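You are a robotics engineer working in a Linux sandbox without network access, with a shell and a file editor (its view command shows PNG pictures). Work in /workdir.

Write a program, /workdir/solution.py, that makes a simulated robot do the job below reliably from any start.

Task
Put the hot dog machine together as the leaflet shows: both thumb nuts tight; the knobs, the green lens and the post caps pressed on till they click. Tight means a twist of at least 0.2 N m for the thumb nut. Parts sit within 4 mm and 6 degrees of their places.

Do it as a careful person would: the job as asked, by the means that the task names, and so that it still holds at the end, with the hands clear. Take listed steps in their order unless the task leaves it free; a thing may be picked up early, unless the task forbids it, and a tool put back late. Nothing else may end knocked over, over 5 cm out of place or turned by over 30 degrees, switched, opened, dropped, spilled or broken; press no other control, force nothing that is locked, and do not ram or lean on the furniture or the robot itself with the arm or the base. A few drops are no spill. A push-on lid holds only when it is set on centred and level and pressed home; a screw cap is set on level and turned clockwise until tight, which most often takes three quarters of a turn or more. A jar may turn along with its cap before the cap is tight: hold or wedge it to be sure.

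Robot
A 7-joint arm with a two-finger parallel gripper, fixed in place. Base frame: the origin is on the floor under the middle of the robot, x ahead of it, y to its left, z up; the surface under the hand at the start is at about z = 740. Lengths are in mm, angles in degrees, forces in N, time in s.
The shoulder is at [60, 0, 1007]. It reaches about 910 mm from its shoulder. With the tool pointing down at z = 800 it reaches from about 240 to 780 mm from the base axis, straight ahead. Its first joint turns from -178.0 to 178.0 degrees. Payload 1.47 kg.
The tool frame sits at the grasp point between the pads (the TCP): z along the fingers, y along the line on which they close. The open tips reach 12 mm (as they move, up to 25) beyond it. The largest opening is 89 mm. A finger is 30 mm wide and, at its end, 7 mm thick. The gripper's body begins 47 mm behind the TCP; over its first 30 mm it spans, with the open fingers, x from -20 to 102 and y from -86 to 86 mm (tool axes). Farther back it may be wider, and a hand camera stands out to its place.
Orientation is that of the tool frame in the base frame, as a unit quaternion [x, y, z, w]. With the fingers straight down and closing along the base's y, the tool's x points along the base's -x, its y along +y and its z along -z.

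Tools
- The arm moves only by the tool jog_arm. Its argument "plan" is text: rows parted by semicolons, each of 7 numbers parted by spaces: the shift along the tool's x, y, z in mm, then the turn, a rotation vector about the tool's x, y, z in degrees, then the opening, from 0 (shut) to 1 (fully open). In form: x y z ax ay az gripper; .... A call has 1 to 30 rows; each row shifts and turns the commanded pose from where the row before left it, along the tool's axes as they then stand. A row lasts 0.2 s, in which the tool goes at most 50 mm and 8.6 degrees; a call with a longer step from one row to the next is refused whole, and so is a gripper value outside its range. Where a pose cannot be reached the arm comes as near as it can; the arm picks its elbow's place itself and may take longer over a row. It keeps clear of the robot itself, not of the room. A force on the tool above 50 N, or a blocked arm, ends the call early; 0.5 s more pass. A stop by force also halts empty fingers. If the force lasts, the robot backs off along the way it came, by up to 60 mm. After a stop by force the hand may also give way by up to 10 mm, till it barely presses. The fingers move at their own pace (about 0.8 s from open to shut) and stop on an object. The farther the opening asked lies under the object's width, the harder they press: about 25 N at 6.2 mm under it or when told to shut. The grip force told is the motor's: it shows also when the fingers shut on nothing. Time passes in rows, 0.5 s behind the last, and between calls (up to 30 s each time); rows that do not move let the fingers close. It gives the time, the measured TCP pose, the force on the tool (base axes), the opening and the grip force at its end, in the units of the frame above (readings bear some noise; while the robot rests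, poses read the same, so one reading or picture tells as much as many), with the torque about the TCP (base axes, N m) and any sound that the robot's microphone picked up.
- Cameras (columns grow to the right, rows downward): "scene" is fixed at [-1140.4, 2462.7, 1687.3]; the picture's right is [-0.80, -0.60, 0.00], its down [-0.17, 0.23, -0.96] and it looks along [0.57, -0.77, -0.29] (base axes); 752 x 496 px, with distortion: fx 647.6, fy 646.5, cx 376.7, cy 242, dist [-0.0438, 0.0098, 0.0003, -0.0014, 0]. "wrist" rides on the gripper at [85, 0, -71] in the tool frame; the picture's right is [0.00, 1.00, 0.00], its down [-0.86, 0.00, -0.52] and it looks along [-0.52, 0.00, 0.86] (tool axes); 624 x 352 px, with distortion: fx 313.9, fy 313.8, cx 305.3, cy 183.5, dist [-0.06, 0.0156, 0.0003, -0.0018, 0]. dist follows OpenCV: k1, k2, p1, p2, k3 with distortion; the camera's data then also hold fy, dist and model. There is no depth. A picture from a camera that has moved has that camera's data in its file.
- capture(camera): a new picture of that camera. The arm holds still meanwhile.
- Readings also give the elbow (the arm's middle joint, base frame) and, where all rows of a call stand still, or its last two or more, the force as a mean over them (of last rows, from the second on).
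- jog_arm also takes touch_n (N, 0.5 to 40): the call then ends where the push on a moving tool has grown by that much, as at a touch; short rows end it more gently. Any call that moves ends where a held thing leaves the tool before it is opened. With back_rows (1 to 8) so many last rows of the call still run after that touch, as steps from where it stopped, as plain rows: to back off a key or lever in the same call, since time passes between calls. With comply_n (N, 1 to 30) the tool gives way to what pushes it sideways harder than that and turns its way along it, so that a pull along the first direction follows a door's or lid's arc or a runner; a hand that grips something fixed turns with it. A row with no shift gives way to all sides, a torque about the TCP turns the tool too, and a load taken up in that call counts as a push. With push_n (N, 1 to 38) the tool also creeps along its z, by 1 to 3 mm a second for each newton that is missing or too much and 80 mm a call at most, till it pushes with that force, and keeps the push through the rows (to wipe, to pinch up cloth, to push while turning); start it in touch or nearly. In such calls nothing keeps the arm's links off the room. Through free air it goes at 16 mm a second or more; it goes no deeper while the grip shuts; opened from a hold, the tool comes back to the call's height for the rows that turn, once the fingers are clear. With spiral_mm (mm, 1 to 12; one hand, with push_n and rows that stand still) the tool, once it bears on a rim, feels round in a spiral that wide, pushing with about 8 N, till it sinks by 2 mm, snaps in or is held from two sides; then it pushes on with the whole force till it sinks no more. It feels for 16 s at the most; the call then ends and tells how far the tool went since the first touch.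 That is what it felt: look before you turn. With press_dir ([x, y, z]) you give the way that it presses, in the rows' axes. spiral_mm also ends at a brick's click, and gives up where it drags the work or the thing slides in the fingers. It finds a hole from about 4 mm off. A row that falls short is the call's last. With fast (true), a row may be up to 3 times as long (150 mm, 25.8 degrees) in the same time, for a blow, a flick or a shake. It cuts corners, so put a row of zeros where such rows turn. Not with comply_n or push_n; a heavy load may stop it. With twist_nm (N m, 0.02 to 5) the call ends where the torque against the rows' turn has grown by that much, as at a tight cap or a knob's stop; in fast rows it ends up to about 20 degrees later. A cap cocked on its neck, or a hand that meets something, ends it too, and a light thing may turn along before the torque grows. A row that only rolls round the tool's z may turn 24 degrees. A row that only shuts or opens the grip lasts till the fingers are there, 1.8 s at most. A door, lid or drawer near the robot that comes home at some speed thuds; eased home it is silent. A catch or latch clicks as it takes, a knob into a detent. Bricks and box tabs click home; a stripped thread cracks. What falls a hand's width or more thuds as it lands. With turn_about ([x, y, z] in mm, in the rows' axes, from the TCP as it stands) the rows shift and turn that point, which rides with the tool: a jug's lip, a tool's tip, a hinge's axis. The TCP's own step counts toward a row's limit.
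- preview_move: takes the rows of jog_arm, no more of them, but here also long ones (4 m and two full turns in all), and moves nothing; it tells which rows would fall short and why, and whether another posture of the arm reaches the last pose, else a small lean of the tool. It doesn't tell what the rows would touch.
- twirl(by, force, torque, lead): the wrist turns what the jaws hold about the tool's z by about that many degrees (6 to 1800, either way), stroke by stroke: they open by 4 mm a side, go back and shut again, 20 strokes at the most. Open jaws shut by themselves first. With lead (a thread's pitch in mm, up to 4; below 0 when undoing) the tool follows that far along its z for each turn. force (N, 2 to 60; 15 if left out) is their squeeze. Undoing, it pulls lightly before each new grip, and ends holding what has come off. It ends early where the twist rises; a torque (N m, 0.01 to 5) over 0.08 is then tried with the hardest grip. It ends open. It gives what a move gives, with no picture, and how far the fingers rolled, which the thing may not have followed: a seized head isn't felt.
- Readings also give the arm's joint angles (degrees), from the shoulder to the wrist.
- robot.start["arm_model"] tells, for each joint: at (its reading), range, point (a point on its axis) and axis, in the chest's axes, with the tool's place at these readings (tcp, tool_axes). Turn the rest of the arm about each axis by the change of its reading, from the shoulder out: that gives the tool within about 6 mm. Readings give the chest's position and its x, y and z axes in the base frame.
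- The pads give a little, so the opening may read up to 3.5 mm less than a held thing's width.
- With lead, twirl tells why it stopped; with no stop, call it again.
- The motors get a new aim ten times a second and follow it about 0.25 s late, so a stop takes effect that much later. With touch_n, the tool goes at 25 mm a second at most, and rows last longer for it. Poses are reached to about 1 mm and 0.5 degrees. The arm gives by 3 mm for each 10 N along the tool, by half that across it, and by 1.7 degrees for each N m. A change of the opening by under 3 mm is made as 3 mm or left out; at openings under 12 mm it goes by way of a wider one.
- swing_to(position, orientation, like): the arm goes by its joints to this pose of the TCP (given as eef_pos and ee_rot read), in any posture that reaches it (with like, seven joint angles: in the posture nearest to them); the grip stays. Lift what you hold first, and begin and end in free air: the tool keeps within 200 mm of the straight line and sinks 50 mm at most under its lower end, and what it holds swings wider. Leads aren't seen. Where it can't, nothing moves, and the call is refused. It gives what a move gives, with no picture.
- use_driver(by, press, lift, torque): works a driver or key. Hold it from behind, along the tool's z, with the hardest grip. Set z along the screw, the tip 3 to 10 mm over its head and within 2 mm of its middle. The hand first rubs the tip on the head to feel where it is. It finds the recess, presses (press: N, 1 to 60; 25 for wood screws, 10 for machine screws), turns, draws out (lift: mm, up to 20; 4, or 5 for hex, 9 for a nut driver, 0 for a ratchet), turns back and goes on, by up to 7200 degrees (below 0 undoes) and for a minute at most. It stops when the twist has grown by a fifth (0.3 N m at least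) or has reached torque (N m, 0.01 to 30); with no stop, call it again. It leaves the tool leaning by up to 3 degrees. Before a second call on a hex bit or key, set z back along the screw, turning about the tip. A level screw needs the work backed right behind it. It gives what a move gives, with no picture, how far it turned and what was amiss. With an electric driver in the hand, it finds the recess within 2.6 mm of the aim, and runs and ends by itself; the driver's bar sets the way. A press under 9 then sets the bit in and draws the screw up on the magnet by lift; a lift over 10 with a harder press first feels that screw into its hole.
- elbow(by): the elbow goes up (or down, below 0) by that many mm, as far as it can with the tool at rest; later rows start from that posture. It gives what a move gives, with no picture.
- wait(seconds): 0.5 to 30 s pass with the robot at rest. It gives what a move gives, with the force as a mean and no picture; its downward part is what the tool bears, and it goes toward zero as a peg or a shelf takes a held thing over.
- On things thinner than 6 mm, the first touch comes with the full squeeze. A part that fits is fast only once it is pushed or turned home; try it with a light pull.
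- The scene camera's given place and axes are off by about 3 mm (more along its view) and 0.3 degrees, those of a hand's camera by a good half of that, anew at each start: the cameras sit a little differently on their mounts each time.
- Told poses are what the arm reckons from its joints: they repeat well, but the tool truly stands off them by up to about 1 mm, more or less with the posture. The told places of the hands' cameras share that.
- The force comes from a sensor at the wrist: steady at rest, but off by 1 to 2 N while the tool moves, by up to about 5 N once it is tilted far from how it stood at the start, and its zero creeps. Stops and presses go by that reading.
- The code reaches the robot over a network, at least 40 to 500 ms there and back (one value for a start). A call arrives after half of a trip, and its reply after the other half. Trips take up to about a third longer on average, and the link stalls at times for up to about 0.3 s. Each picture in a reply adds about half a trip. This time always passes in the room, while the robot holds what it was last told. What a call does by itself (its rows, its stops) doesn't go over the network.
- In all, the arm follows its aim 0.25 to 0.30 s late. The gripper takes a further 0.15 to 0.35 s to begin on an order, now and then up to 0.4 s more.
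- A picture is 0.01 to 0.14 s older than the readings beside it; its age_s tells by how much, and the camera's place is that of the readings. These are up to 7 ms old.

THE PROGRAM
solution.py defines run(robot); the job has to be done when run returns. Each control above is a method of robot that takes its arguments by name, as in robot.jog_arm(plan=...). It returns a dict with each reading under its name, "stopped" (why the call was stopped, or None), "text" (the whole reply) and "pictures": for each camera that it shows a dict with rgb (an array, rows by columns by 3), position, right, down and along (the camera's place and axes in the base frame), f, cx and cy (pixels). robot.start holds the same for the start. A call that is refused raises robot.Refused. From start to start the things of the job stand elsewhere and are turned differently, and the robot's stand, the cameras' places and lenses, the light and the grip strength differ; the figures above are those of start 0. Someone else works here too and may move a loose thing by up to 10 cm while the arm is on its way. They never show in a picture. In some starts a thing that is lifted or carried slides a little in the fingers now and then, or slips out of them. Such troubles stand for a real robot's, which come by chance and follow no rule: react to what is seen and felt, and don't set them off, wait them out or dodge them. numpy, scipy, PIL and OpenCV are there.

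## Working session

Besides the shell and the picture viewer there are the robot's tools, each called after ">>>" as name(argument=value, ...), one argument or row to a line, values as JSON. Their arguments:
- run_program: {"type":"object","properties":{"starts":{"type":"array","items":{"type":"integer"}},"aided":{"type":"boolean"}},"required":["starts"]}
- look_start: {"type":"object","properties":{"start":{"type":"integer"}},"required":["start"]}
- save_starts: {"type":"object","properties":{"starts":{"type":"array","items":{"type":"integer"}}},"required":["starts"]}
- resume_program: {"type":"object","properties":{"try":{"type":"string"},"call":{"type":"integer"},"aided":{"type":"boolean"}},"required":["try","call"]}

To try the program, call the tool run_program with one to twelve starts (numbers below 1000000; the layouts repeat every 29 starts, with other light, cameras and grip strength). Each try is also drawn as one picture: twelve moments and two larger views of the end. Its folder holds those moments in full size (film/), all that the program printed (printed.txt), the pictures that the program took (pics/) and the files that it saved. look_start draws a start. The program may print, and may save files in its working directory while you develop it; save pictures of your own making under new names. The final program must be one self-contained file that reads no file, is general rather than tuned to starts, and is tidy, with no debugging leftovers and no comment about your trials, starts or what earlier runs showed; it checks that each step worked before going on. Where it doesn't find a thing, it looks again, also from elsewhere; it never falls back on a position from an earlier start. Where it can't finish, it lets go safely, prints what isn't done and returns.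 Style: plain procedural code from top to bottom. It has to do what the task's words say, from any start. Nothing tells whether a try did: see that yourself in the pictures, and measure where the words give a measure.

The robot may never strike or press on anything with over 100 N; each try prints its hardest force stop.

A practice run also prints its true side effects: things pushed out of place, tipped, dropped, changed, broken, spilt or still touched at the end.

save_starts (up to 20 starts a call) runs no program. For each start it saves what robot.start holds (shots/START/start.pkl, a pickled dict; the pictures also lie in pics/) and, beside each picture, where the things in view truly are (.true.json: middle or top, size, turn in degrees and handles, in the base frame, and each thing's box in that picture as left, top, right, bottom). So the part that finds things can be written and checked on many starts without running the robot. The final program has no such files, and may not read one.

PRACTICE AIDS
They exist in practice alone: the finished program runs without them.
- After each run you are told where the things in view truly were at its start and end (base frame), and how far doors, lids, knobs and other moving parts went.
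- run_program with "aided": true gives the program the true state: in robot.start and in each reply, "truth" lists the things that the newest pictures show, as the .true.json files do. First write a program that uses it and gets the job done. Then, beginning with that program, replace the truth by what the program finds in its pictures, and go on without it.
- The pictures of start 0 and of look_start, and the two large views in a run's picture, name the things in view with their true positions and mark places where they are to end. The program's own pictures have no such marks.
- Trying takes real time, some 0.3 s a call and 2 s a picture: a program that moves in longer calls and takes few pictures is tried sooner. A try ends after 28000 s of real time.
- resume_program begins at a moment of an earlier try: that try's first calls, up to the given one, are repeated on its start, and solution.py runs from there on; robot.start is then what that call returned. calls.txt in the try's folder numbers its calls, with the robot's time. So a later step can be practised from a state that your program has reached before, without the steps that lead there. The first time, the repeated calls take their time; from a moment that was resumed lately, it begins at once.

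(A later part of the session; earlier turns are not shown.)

```bash
cd /workdir && cat zlog.py dev.py ed.py ins.py sh.py; cat nt.sh rc.sh; ls runs | tail -30
```

```text
# ===== dev instrumentation =====
import pickle,sys,time,traceback
np.set_printoptions(precision=1,suppress=True,linewidth=220)
LOG=[];LINES=[];NCALL=[0]
def note(*a): LINES.append('%3d %4.0f '%(NCALL[0],now.reply['time_s'])+' '.join(str(x) for x in a))
def _who(n=2): return sys._getframe(n).f_code.co_name
class _Rob:
    def __init__(s,r): s.r=r;s.start=r.start;s.Refused=r.Refused
    def __getattr__(s,k):
        f=getattr(s.r,k)
        def g(**kw):
            try: r=f(**kw)
            except s.Refused as e:
                note('   REFUSED',k,str(e)[:80],np.array(now.reply['joint angles']),now.aim[:3,3].round());raise
            NCALL[0]+=1
            if k!='capture':
                ex={a:b for a,b in r.items() if a in('heard','fingers rolled','strokes','the tool went since the first touch')}
                if r['stopped'] and not('touch_n' in kw and 'force on the tool changed' in r['stopped']) or ex or 'out of reach' in r['text'] or 'push_n' in kw: note('   .',k,{a:b for a,b in kw.items() if a in('touch_n','push_n','spiral_mm','by')},(r['stopped'] or '')[:90],'REACH %s %s'%(np.array(r['joint angles']).round(),r['text'].split('arm can:')[-1][:70].replace('\n',' ')) if 'out of reach' in r['text'] else '',ex,'F',r['contact_force'],'M',r['moment'],'open',r['opening'])
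            return r
        return g
def take_view():
    r=now.robot.capture(camera='wrist');v=make_view(r['pictures']['wrist'],now.reply['eef_pos'],now.reply['opening'])
    tag='%s/%s %s'%(_who(),_who(3),now.target.kind if now.target else '')
    pic=dict(r['pictures']['wrist']);pic['rgb']=cv2.imencode('.jpg',np.asarray(pic['rgb'])[...,::-1],[1,97,cv2.IMWRITE_JPEG_SAMPLING_FACTOR,cv2.IMWRITE_JPEG_SAMPLING_FACTOR_444])[1]
    LOG.append(dict(tag=tag,call=NCALL[0],pic=pic,tool=v.tool,opening=v.opening,mount=now.mount,truth=r.get('truth'),colour=getattr(now,'table_colour',None),patch=now.free_patch,grip=now.grip,aim=now.aim,joints=now.reply['joint angles'],
        things=[(t.kind,v.tool@now.grasp if t is now.held else t.pose,t is now.held,t.done) for t in now.things],square=[t.square for t in now.things]));v.n=len(LOG)-1
    return v
_fit=fit
def fit(views,thing,spread,*a,**k):
    p0=k.get('start',thing.pose);p,q=_fit(views,thing,spread,*a,**k)
    if _who() not in('find','settle','sift') and _who(3)!='<genexpr>': note('  fit',_who(),thing.kind,'v%d'%views[-1].n,step_between(p0,p),'q%.2f'%q)
    return p,q
_find=find
def find(area,kind,wanted,*a,**k):
    F=_find(area,kind,wanted,*a,**k);note(' find',kind,'%d/%d'%(len(F),wanted),[(t.pose[:3,3].round().astype(int).tolist(),round(yaw_of(t.pose))) for t in F])
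    if len(F)<wanted: print('find',kind,len(F),'of',wanted)
    return F
_exa=examine
def examine(kind,middle):
    r=_exa(kind,middle);p=now.things[-1];note(' examine',kind,middle[:3,3].round(),'v%d'%(len(LOG)-3),r,*((middle_of(kind,p.pose).round(),'yaw %.0f tilt %.0f'%(yaw_of(p.pose),tilt_of(p.pose)),p.square,'q%.2f'%LASTQ[0]) if r else ('q%.2f'%LASTQ[0],)))
    T=[t for t in LOG[-2]['truth'] or [] if t['name'].endswith(kind) and np.linalg.norm(t['centre']-middle[:3,3])<60]
    if T: note('     truth',[(t['centre'],t['yaw'],t['tilt']) for t in T])
    return r
LASTQ=[0];_set=settle
def settle(*a,**k):
    r=_set(*a,**k);LASTQ[0]=r[0];return r
_pick=pick_up
def pick_up(plan):
    note('==',plan.part.kind,'at',plan.part.pose[:3,3].round(),'cost %.1f open %.0f'%(plan.cost,plan.opening),'roll %.0f %.0f'%(wrist_roll(plan.part.pose@plan.pick),wrist_roll(plan.place@plan.hand)),'lean %.0f %.0f'%(lean_of(plan.part.pose@plan.pick),lean_of(plan.place@plan.hand)),_who());now.dev_place=plan.place
    _pick(plan);note('  held',now.reply['opening'],'F',now.reply['contact_force'])
_str=straighten
def straighten():
    j=np.array(now.reply['joint angles']).round();p=now.aim[:3,3].round();_str();note('  straighten',_who(),p,j,'->',np.array(now.reply['joint angles']).round())
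_sw=sweep_upright
def sweep_upright(*a): note('== sweep');_sw(*a)
_gt=groove_turn
def groove_turn(post):
    r=_gt(post);note('  groove',r);return r
def _after(name):
    f=globals()[name]
    def g(*a,**k):
        r=f(*a,**k)
        if _who()=='press_on': note('  ',name,r,'excess %.1f'%(tool_pose()[2,3]-sys._getframe(1).f_locals['press'][2,3]))
        if now.held and _who()!='pick_up': note('  ',name,r,step_between(now.dev_place,tool_pose()@now.grasp))
        if name=='holds_twist': note('  twist',r,now.reply['moment'],'z %.1f'%(tool_pose()[2,3]-25-now.dev_place[2,3]))
        return r
    globals()[name]=g
for _n in('feel_down','push_down'): _after(_n)
_Mis=Mishap.__init__
def _mi(s,*a): _Mis(s,*a);note('!! MISHAP',*a,'tool',tool_pose()[:3,3].round(),'open',now.reply['opening'])
Mishap.__init__=_mi
_run=run
def run(robot):
    now.reply=robot.start;t0=time.process_time()
    try: _run(_Rob(robot))
    except Exception: print(traceback.format_exc()[-900:])
    finally:
        print('done',sum(t.done for t in now.things),'calls',NCALL[0],'pics',len(LOG),'cpu %.0f'%(time.process_time()-t0))
        pickle.dump(LOG,open('log.pkl','wb'));open('notes.txt','w').write('\n'.join(LINES)+'\n')
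"""offline helpers: loads the sources into this namespace"""
import glob,pickle,json,os,sys,time
for _f in sorted(glob.glob('/workdir/src/[a-y]_*.py')): exec(compile(open(_f).read(),_f,'exec'))
from mont import mont
np.set_printoptions(precision=2,suppress=True,linewidth=200)
def reset():
    now.mount=np.eye(4);now.things=[];now.held=None;now.daring=0;now.chance=np.random.default_rng(0)
def tpose(st):
    p=shift(*st['eef_pos']);p[:3,:3]=Rotation.from_quat(st['ee_rot']).as_matrix();return p
KIND={'hot dog machine':'machine','grease tray':'tray','steel roller':'roller','bearing strip':'strip','bearing cover':'cover','guard post':'post','guard pane':'pane','thumb nut':'nut','heat knob':'knob','lamp lens':'lens','post cap':'cap','guard rest':'holder'}
def from_truth(t):
    k=KIND.get(t['name'])
    if not k: return None
    x,y,z=t['centre'];a=t['yaw']
    p={'machine':frame(x,y,740,a)@shift(y=32.5),'strip':frame(x,y,740,a+90),'roller':frame(x,y,z,a),'cover':frame(x,y,740,a+90)@shift(y=-7),'post':frame(x,y,748,a),'pane':frame(x,y,748,a)}.get(k,frame(x,y,740,a))
    return SimpleNamespace(kind=k,pose=p,done=False,raw=t)
def survey_logs():
    for f in sorted(glob.glob('/workdir/runs/009_start*/log.pkl')+glob.glob('/workdir/runs/010_start*/log.pkl')):
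        L=pickle.load(open(f,'rb'))['log'];th=[]
        for l in L:
            for t in l['truth'] or []:
                o=from_truth(t)
                if o and not any(p.kind==o.kind and apart(p.pose,o.pose)<8 for p in th): th.append(o)
        vs=[]
        for l in L:
            v=make_view(l['pic'],l['state']['eef_pos'],l['state']['opening']);v.tag=l['tag'];v.q=l['state']['joint angles'];v.rgb=l['pic']['rgb'];vs.append(v)
        yield f.split('/')[-2],vs,th
def overlay(view,things,scale=2,crop=None):
    im=cv2.resize(np.clip(view.image,0,255).astype(np.uint8),None,fx=scale,fy=scale,interpolation=cv2.INTER_CUBIC)
    for t in things:
        P,A=edge_points(SHAPES[t.kind],moved(np.linalg.inv(t.pose),eye_of(view)));P=moved(t.pose,P);s=in_sight(view,P,t)
        for a in project(view,P[s]): cv2.circle(im,tuple(np.round(((a+.5)*scale-.5)*16).astype(int)),9,(0,255,255),-1,cv2.LINE_AA,4)
    return im
reset()
def load_log(run):
    return pickle.load(open(sorted(glob.glob('/workdir/runs/%s*/log.pkl'%run))[0],'rb'))
def restore(l):
    pic=dict(l['pic']);pic['rgb']=cv2.imdecode(pic['rgb'],1)[...,::-1]
    now.mount=l['mount'];v=make_view(pic,l['tool'][:3,3],l['opening']);now.held=None;now.things=[];now.table_colour=l['colour'];v.tag=l['tag'];v.truth=l['truth']
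    for k,p,h,d in l['things']:
        t=SimpleNamespace(kind=k,pose=p,done=d,square=True,examined=False);now.things.append(t)
        if k=='machine': now.machine=t
        if h: now.held=t;now.grasp=np.linalg.inv(v.tool)@p
    if hasattr(now,'machine'):
        p=now.machine.pose;now.ahead=bearing(p[:3,3])+(yaw_of(p)-bearing(p[:3,3]))%180-90
        if len(now.things)>1: now.outline=cv2.convexHull(np.vstack([moved(t.pose,skin_of(t.kind))[:,:2] for t in now.things[1:]]).astype(np.float32))
    return v
def show(run,idx,cols=2,scale=1.5,out='/workdir/tmp/a.png',raw=False):
    L=load_log(run);ims=[];lab=[]
    for i,l in enumerate(L):
        if (i in idx) or any(isinstance(k,str) and k in l['tag'] for k in idx):
            v=restore(l);ims.append(overlay(v,[] if raw else [t for t in now.things if t.kind!='stand'],scale));lab.append('%d %s'%(i,l['tag']))
    mont(ims,cols,out,1,lab)
def layout_truth(s):
    th=[]
    for f in glob.glob('/workdir/shots/%d/pics/*.true.json'%(s%29)):
        d=json.load(open(f));d=d['things'] if isinstance(d,dict) and 'things' in d else d
        for t in d:
            o=from_truth(t)
            if o and not any(p.kind==o.kind and apart(p.pose,o.pose)<8 for p in th): th.append(o)
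    return th
def full_truth(name,th):
    return th+[o for o in layout_truth(int(name.split('start')[1])) if not any(p.kind==o.kind and apart(p.pose,o.pose)<8 for p in th)]
def sub(f,a,b):
    f=f if f.endswith('.py') else __import__('glob').glob('/workdir/src/%s_*.py'%f)[0]
    s=open(f).read();assert s.count(a)==1,(f,s.count(a),a);open(f,'w').write(s.replace(a,b,1))
def redef(f,name,new):
    """replace a top-level def"""
    import re
    f=f if f.endswith('.py') else __import__('glob').glob('/workdir/src/%s_*.py'%f)[0]
    s=open(f).read();m=re.search(r'^def %s\(.*?(?=^\S|\Z)'%name,s,re.S|re.M);assert m,name
    open(f,'w').write(s[:m.start()]+(new.strip('\n')+'\n\n\n' if new.strip() else '')+s[m.end():])
"""insertion histories: ins.py kind glob"""
import glob,re,sys,collections
R=collections.defaultdict(list)
for f in sorted(glob.glob('runs/%s*/notes.txt'%sys.argv[1])):
    cur=None
    for l in open(f):
        m=re.search(r'== (\w+) at.* lean (\d+) (\d+) (\w+)',l)
        if m:
            cur=[] if m.group(4)=='fit_part' else None
            if cur is not None: R[m.group(1)].append((f[6:8]+'s'+f.split('start')[1].split('/')[0]+'@'+l.split()[0]+('L' if m.group(3)!='0' else ''),cur))
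        if cur is None: continue
        m=re.search(r'(feel_down|push_down) \w+ \[(.*)\]',l)
        if m: cur.append(('f' if m.group(1)[0]=='f' else 'p')+'%.0f'%float(m.group(2).split()[2]))
        if 'MISHAP' in l: cur.append('!'+l.split('MISHAP')[1].split('tool')[0].split()[-1]);cur=None
for k in sys.argv[2:]:
    rs=[(n,h) for n,h in R[k] if h and h[0][0]=='f'];easy=collections.Counter(h[0] for n,h in rs if len(h)==1)
    two=collections.Counter(' '.join(h) for n,h in rs if len(h)==2 and '!' not in h[1])
    print(k,len(rs),'direct',dict(easy),'| one spiral',dict(two))
    for n,h in rs:
        if len(h)>2 or '!' in h[-1]: print('    ',n,' '.join(h[:12]),h[-1] if len(h)>12 else '')
from dev import *
a=sys.argv[1:];raw='raw' in a;cols=2;sc=1.5
idx=[]
for x in a[1:]:
    if x=='raw':continue
    if x.startswith('c='): cols=int(x[2:])
    elif x.startswith('s='): sc=float(x[2:])
    elif x.isdigit(): idx.append(int(x))
    else: idx.append(x)
show(a[0],idx,cols,sc,raw=raw)
#!/bin/bash
# nt.sh RUN [grep pattern]
sed -E 's/stopped in row/row/; s/the force on the tool changed by as much as was asked; the commanded p[a-z]*/TOUCH/; s/it sank and bears again, or is held from two sides; the commanded pose i/SANK/; s/the tool went since the first touch/went/; s/ jog_arm//; s/ \{\} / /; s/  +/ /g' /workdir/runs/$1/notes.txt | grep -E "${2:-.}" | cut -c1-${3:-190}
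#!/bin/bash
# rc.sh RUN from to : recovery digest between calls
./nt.sh $1 'DROP|GAVE|MISHAP|examine|==|truth|row [0-9]+: |REACH|groove' 230 | awk -v a=${2:-0} -v b=${3:-99999} '$1>=a && $1<=b' | grep -vE 'forced drop|SANK|twirl' | sed -E 's/cost [0-9.]+ //; s/!! MISHAP /!!/; s/\.0//g; s/^ *([0-9]+) +[0-9]+ /\1 /; s/; the commanded pose is now the measured one?//; s/\.([] ])/\1/g; s/ F \[.*open/ open/; s/examine/ex/' | awk '$2=="truth"{k=$0;sub(/^[0-9]+ /,"",k); if(k==last) next; last=k} {print}' | cut -c1-130
020_start3
021_start0
021_start1
021_start24
021_start3
022_start0
022_start1
022_start16
022_start24
022_start3
022_start5
023_start0
023_start19
023_start23
023_start3
023_start5
023_start8
024_start2
024_start6
024_start7
024_start9
025_start0
026_start100
026_start101
026_start102
026_start104
026_start91
026_start97
026_start98
026_start99
```

```bash
cd /workdir && export OMP_NUM_THREADS=1 && python3 ins.py '0[12][0-9]' strip post pane tray cover nut lens knob cap roller 2>&1 | cut -c1-200 | head -90
```

```text
strip 85 direct {'f0': 19, 'f-0': 17, 'f-1': 2, 'f2': 1, 'f1': 2} | one spiral {'f8 p-0': 7, 'f7 p-0': 4, 'f8 p1': 2, 'f8 p0': 8, 'f9 p0': 3, 'f12 p6': 1, 'f-4 p-5': 1, 'f5 p-4': 1, 'f7 p-1': 1, 'f4 p
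     21s3@69 f2 !right 
     22s0@154 f4 p2 !right 
     22s24@67L f5 p5 f9 p4 
     22s5@90L f5 p5 f7 p4 
     23s5@87L f5 p5 f6 p6 f10 p6 !in 
     26s104@92L f6 p6 f11 p11 f11 p11 !in 
     26s104@147L f8 p5 f5 p6 f6 p6 !in 
     26s97@76 f15 p6 f6 p5 f16 p15 !in 
     26s97@124 f16 p12 f11 p10 f14 p10 !in 
post 71 direct {'f-1': 2, 'f2': 3, 'f-0': 26, 'f0': 21, 'f1': 1} | one spiral {'f3 p1': 1, 'f22 p2': 1, 'f18 p-2': 2, 'f12 p-8': 1, 'f18 p-0': 1, 'f18 p-1': 3, 'f20 p-0': 2, 'f17 p-1': 1, 'f3 p2': 1}
     23s5@564 f19 p19 f19 p18 f18 p17 !in 
     26s97@833 f22 p22 f21 p21 f21 p1 
     26s98@423 f32 p30 f30 p28 f28 p26 !in 
     26s99@820 f20 p18 f18 p16 f17 p15 !in 
     26s99@948 f20 p18 f18 p16 f17 p15 !in 
pane 20 direct {} | one spiral {'f124 f-0': 6, 'f124 f0': 4, 'f125 f-0': 1}
     15s4@477 f136 f6 !grooves 
     15s4@527 f130 f7 !grooves 
     15s4@575 f130 f6 !grooves 
     15s4@636 f130 f6 !grooves 
     15s4@681 f130 f6 !grooves 
     15s4@726 f130 f6 !grooves 
     15s4@776 f130 f6 !grooves 
     26s101@595 f124 f124 f124 !grooves 
     26s97@913 f124 f124 f124 !grooves 
tray 43 direct {'f0': 20, 'f-0': 18, 'f-2': 2} | one spiral {'f7 p6': 1}
     16s0@61 f12 p11 !in 
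     16s0@83 f6 p5 !in 
cover 76 direct {'f3': 17, 'f2': 4, 'f4': 19, 'f0': 2, 'f-1': 1, 'f1': 1, 'f-0': 4, 'f6': 2, 'f5': 1} | one spiral {'f35 p2': 1, 'f34 p-2': 1, 'f36 p2': 1, 'f41 p6': 1, 'f10 p3': 1}
     16s24@264 f15 p14 !in 
     16s24@302 f36 p14 !in 
     16s24@336 f11 p11 !in 
     20s1@225 f1 !way 
     20s1@267 f22 p23 f23 p22 f36 p22 !in 
     20s1@309 f22 p22 f36 p22 f22 p22 !in 
     20s1@351 f23 p23 f23 p22 f22 p22 !in 
     20s1@393 f22 p22 f36 p22 f23 p23 !in 
     20s1@435 f22 p22 f36 p22 f22 p22 !in 
     20s1@477 f22 p22 f35 p22 f35 p22 !in 
     20s1@519 f22 p22 f22 p22 f35 p22 !in 
     20s1@561 f22 p22 f36 p22 f22 p22 !in 
     20s1@603 f23 p22 f22 p21 f35 p21 !in 
     20s1@645 f22 p22 f36 p22 f22 p22 !in 
     20s24@260 f0 !way 
     20s3@246 f35 p-1 !way 
     20s3@277 f35 p22 f35 p22 f22 p21 !in 
     20s3@322 f23 p22 f36 p22 f22 p22 !in 
     20s3@366 f23 p22 f22 p21 f34 p21 !in 
     20s3@411 f36 p22 f23 p22 f36 p22 !in 
nut 54 direct {'f7': 1, 'f6': 10, 'f5': 17} | one spiral {'f11 p3': 1, 'f12 p5': 5, 'f11 p5': 4, 'f11 p2': 1, 'f12 p4': 1, 'f11 p4': 2, 'f12 p6': 1}
     16s1@286 f6 !tight 
     16s1@330 f14 p13 !in 
     16s1@351 f13 p12 !in 
     16s1@372 f13 p12 !in 
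     16s1@394 f13 p13 !in 
     16s1@415 f13 p12 !in 
     21s0@274 f6 !tight 
     21s1@367L f6 !way 
     21s24@336 f12 p5 !way 
     21s3@477 f-3 !way 
     24s2@701L f6 !nut 
lens 20 direct {'f3': 3, 'f2': 4} | one spiral {'f8 p-3': 1, 'f10 p4': 1, 'f7 p2': 3, 'f9 p2': 1, 'f8 p2': 2, 'f7 p1': 3}
     16s3@369L f8 p2 !click 
     26s100@360L f7 p2 !right 
knob 35 direct {} | one spiral {'f11 p-6': 1, 'f11 p-5': 1, 'f10 p1': 11, 'f11 p2': 6, 'f11 p1': 7, 'f12 p1': 2, 'f12 p2': 1, 'f12 p3': 1, 'f10 p0': 1, 'f11 p0': 1, 'f12 p-0': 1}
     15s4@359 f12 p4 !in 
     24s2@1282 f10 p0 !found 
cap 21 direct {'f5': 1, 'f2': 18, 'f3': 1} | one spiral {}
     22s16@554L f9 p7 f2 
roller 175 direct {'f0': 103, 'f-0': 42, 'f1': 14, 'f2': 5, 'f-1': 2} | one spiral {'f3 p0': 1, 'f10 p-1': 1, 'f6 p1': 1, 'f4 p-0': 1, 'f12 p-0': 3}
     24s6@521L f0 !found 
     24s9@432L f0 !roller 
```

```bash
cd /workdir; cat t48.py | head -50; cat t47.py | head -40
```

```text
from dev import *
slot = np.array([list(product((2.5, 4, 5.5), (-1, 0, 1), [150]))])
for run in sorted(glob.glob('runs/026_*'))+['runs/023_start0','runs/023_start5']:
    L=load_log(run[5:]);out=[]
    for i,l in enumerate(L):
        if l['tag'].startswith('look_from/look_above') and l['tag'].endswith('post'):
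            v=restore(l);tip=(v.tool@shift(z=60))[:3,3];p=min((t for t in now.things if t.kind=='post'),key=lambda t:np.linalg.norm(top_of(t)-tip))
            if p.pose[2,3]>780 and not L[i+1]['tag'].startswith('pick_up/pick_up post'):
                p.pose,q=fit([v],p,[0.3,0.3,0,2,2,0],near=top_of(p));b=np.array([sample(v.image, project(v, moved(p.pose @ turn(z=a), slot))).mean() for a in (0,90,180,270)]);s=np.sort(b)
                out.append('%d:%d(%.0f/%.0f)'%(i,b.argmin()*90,s[0],s[1]))
    print(run[5:],' '.join(out))
from dev import *
ims=[];lab=[]
for run in sorted(glob.glob('runs/026_*')):
    L=load_log(run[5:])
    for i,l in enumerate(L):
        if l['tag'].startswith('look_from/look_above') and l['tag'].endswith('post'):
            v=restore(l);tip=(v.tool@shift(z=60))[:3,3];p=min((t for t in now.things if t.kind=='post'),key=lambda t:np.linalg.norm(top_of(t)-tip))
            if len(ims)<32 and (p.pose[2,3]>780 and not L[i+1]['tag'].startswith('pick_up/pick_up post')):
                c=project(v,top_of(p)[None])[0].round().astype(int);h=45
                im=np.pad(overlay(v,[],2),((h*2,)*2,(h*2,)*2,(0,0)));ims.append(im[c[1]*2-30:(c[1]+2*h)*2-30,c[0]*2:(c[0]+2*h)*2]);lab.append('%s %d'%(run[14:],i))
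mont(ims,8,'/workdir/tmp/a.png',1,lab)
```

```bash
cd /workdir && ./nt.sh 026_start104 . 200 | awk '$1>=88 && $1<=215' | grep -vE 'fit (fit|survey|find)' | head -70
```

```text
 91 233 feel_down True excess -0.5
 92 234 == strip at [337. 701. 740.] cost 27.2 open 28 roll 69 6 lean 15 15 fit_part
 96 245 fit refit strip v22 [ 1.5 -0.7 0. 0. 0. 0.1] q0.96
101 253 fit refit strip v23 [-0.2 0.4 0. 0. 0. 0. ] q0.90
103 257 held 12.0 F [0.7, -0.4, -0.6]
107 275 feel_down True [-0.6 -0.2 5.9 -0.1 0.2 -0.1]
108 275 . {'push_n': 10, 'spiral_mm': 3} {'went': [-0.6, -0.8, 0.1]} F [2.7, 3.6, 1.0] M [0.0, 0.04, -0.97] open 13.2
108 292 push_down None [-0.1 0.5 6. -0.4 -0.1 2.3]
110 297 feel_down True [-0.8 1.6 11.2 -0.9 -0.7 4.1]
111 297 . {'push_n': 10, 'spiral_mm': 4} {'went': [0.6, -1.5, 0.0]} F [-0.1, 1.1, 6.8] M [-0.04, -0.18, -0.11] open 12.0
111 314 push_down None [-0. -0.1 10.9 -0.7 -0.5 3.4]
113 318 feel_down True [-1.3 2.2 11.1 -1. -0.3 3.9]
114 318 . {'push_n': 10, 'spiral_mm': 6} {'went': [6.0, -0.9, -0.1]} F [0.2, 2.9, 6.8] M [0.03, -0.08, 0.02] open 12.0
114 336 push_down None [ 4. 1.8 10.8 -0.8 -0.5 4.4]
115 337 !! MISHAP the strip did not go in tool [412. -24. 869.] open 12.0
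121 360 feel_down True [-93.9 727.1 -74.7 0.4 -0.2 128.9]
144 415 straighten go_to [318. 654. 906.] [102. 44. -47. 85. 45. 46. -27.] -> [70. -2. -2. 93. 0. 89. -0.]
147 422 examine strip [336. 703. 754.] v27 True [336. 703. 754.] yaw 131 tilt 0 True q0.89
147 422 truth [([335.0, 703.0, 754.0], -139.0, 0)]
147 422 == strip at [336. 703. 740.] cost 28.1 open 28 roll 69 6 lean 15 15 fit_part
150 435 fit refit strip v30 [-0.2 0.4 0. 0. 0. -0. ] q0.98
155 443 fit refit strip v31 [0. 0. 0. 0. 0. 0.] q0.89
157 447 held 12.0 F [0.4, -0.1, -0.6]
161 465 feel_down True [ 0.7 -0.4 7.6 0.2 -0.4 -0. ]
162 465 . {'push_n': 10, 'spiral_mm': 3} row 8: SANK {'went': [-1.8, -0.3, -0.1]} F [0.2, 0.4, 0.4] M [-0.05, 0.1, -0.03] open 12.0
162 478 push_down None [-1.3 -0.5 5. -0.1 -0.2 -0.1]
164 483 feel_down True [-0.3 -0.6 5.3 -0.1 -0.2 -0.1]
165 483 . {'push_n': 10, 'spiral_mm': 4} row 8: SANK {'went': [-1.5, 0.4, 0.2]} F [0.6, -0.5, -1.0] M [-0.1, 0.15, -0.07] open 12.0
165 488 push_down None [-1.3 -0.3 5.6 -0.6 -0.8 -0.1]
167 493 feel_down True [ 0.1 -0.4 5.8 -0.6 -0.7 -0.1]
168 493 . {'push_n': 10, 'spiral_mm': 6} row 8: SANK {'went': [-0.9, -0.9, 0.0]} F [-0.5, 1.6, 1.2] M [-0.06, 0.12, 0.04] open 12.0
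168 501 push_down None [-0.8 -1.5 5.8 -0. -0.7 -0.6]
169 503 !! MISHAP the strip did not go in tool [415. -22. 874.] open 12.0
175 523 feel_down True [-95.1 726.1 -74.4 -0. -0.1 129.1]
195 574 straighten go_to [319. 653. 906.] [101. 43. -45. 85. 44. 45. -29.] -> [73. -2. -4. 93. -0. 89. 0.]
198 581 examine strip [335. 702. 754.] v35 True [335. 703. 754.] yaw 131 tilt 0 True q0.81
198 581 truth [([334.0, 702.0, 754.0], -139.0, 0)]
198 581 == strip at [335. 703. 740.] cost 28.4 open 28 roll 70 6 lean 15 15 fit_part
202 596 fit refit strip v38 [ 0.2 0.2 0. 0. 0. -0. ] q0.93
207 604 fit refit strip v39 [-0.7 0.2 0. 0. 0. 0. ] q0.88
209 607 held 12.0 F [0.8, -0.3, -0.3]
213 626 feel_down True [-0.2 -0.1 3.7 -0. 0.5 0.2]
214 626 . {'push_n': 10, 'spiral_mm': 3} row 8: SANK {'went': [-0.7, -0.6, 0.2]} F [0.8, 1.7, 0.3] M [-0.03, 0.16, 0.05] open 12.0
214 633 push_down None [-0.6 -1.4 4. 0.4 0.3 -0.6]
```

```bash
cd /workdir && ./nt.sh 022_start24 . 200 | awk '$1>=64 && $1<=95' ; ./nt.sh 022_start5 . 200 | awk '$1>=88 && $1<=115'; ./nt.sh 023_start5 . 200 | awk '$1>=85 && $1<=112'
```

```text
 66 148 feel_down True excess -0.4
 67 149 == strip at [460. 698. 740.] cost 33.2 open 28 roll -49 -63 lean 23 23 fit_part
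 72 163 fit refit strip v20 [-0.9 -0.7 0. 0. 0. -0.2] q0.89
 77 170 fit refit strip v21 [0.3 0. 0. 0. 0. 0.1] q0.86
 79 173 held 12.2
 82 179 fit follow_slide strip v22 [-0. 0. -0.3 -0. -0.1 0. ] q0.55
 84 183 feel_down True [-0.4 -0.3 4.9 -0.2 -0.1 -0.2]
 85 183 . {'push_n': 10, 'spiral_mm': 3} row 8: SANK {'went': [-0.8, -1.4, 0.2]} F [0.4, -0.1, 0.1] M [0.01, 0.04, -0.03] open 12.2
 85 195 push_down None [-0.9 -0.2 5.1 1.6 -0.2 0.3]
 86 195 fit follow_slide strip v23 [ 0.3 0. 0.3 -0. -0.3 0. ] q0.76
 88 196 fit follow_slide strip v24 [ 0.3 0. 0.3 -0. -0.3 -0. ] q0.73
 90 199 feel_down True [ 0.2 0.5 9. 1.5 -0.3 0.1]
 91 199 . {'push_n': 10, 'spiral_mm': 4} row 8: SANK {'went': [0.0, 0.1, -3.8]} F [-0.8, -0.9, 0.9] M [0.03, 0.09, -0.03] open 12.2
 91 208 push_down None [-0.4 0.1 4.1 0.2 0.8 0.4]
 92 208 fit follow_slide strip v25 [ 0. 0. -0.2 -0. -0. 0. ] q0.62
 89 206 feel_down True excess -0.2
 90 207 == strip at [849. 8. 740.] cost 27.6 open 28 roll -46 -48 lean 23 23 fit_part
 96 222 fit refit strip v24 [-0.9 0.6 0. 0. 0. 0. ] q0.84
101 228 fit refit strip v25 [ 0.2 0.3 0. 0. 0. -0. ] q0.85
103 231 held 12.0
107 240 fit follow_slide strip v26 [-0.2 0. 0.1 -0. 0.5 -0. ] q0.78
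109 243 feel_down True [-0.1 0. 5.4 -0. -0.1 -0. ]
110 243 . {'push_n': 10, 'spiral_mm': 3} row 8: SANK {'went': [-0.9, -0.3, 0.1]} F [-0.6, 1.1, 1.2] M [-0.02, -0.04, 0.12] open 12.0
110 250 push_down None [-0.2 -0.3 5. 0.8 -0.1 -0.7]
111 250 fit follow_slide strip v27 [-0.2 -0. 0.2 0. 1.3 -0. ] q0.41
113 252 fit follow_slide strip v28 [ 0.1 0. 0.3 -0. 0. 0. ] q0.60
115 255 feel_down True [ 0.5 -0.3 7.2 0.8 -0.2 -0.7]
 86 198 feel_down True excess 0.1
 87 199 == strip at [849. 7. 740.] cost 27.6 open 28 roll -46 -48 lean 23 23 fit_part
 93 213 fit refit strip v22 [ 0. 0.3 0. 0. 0. -0. ] q0.90
 98 220 fit refit strip v23 [-0. 0.4 0. 0. 0. -0. ] q0.90
100 224 held 12.0 F [-0.4, 0.0, -0.4]
104 236 feel_down True [ 0. 0.2 4.7 0.2 -0.1 -0.3]
105 236 . {'push_n': 10, 'spiral_mm': 3} row 8: SANK {'went': [-1.9, 0.3, 0.2]} F [0.6, 0.4, 1.1] M [0.02, -0.08, 0.04] open 12.0
105 243 push_down None [-0.8 -0.1 5.3 1.2 -0.8 -0.1]
107 248 feel_down True [ 0.1 0.5 5.8 1.1 -1.2 -0.2]
108 248 . {'push_n': 10, 'spiral_mm': 4} row 8: the force on the tool passed its limit at 50 N (the readings are from af {'went': [-0.6, 0.0, 0.1]} F [-1.1, 0.6, 0.9] M [0.01, -0.04, 0.09] open 12.0
108 255 push_down None [-0.3 0.2 5.5 1.8 -0.7 -0.6]
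110 259 feel_down True [ 0.5 0.5 9.9 1.8 -0.8 -0.9]
111 259 . {'push_n': 10, 'spiral_mm': 6} row 8: SANK {'went': [-1.4, 0.3, -2.8]} F [-1.0, 0.3, 1.3] M [-0.02, -0.01, 0.0] open 12.0
111 268 push_down None [ 0.1 -0.2 6. 2.1 -1.5 -0.2]
112 269 !! MISHAP the strip did not go in tool [397. -60. 876.] open 12.0
```

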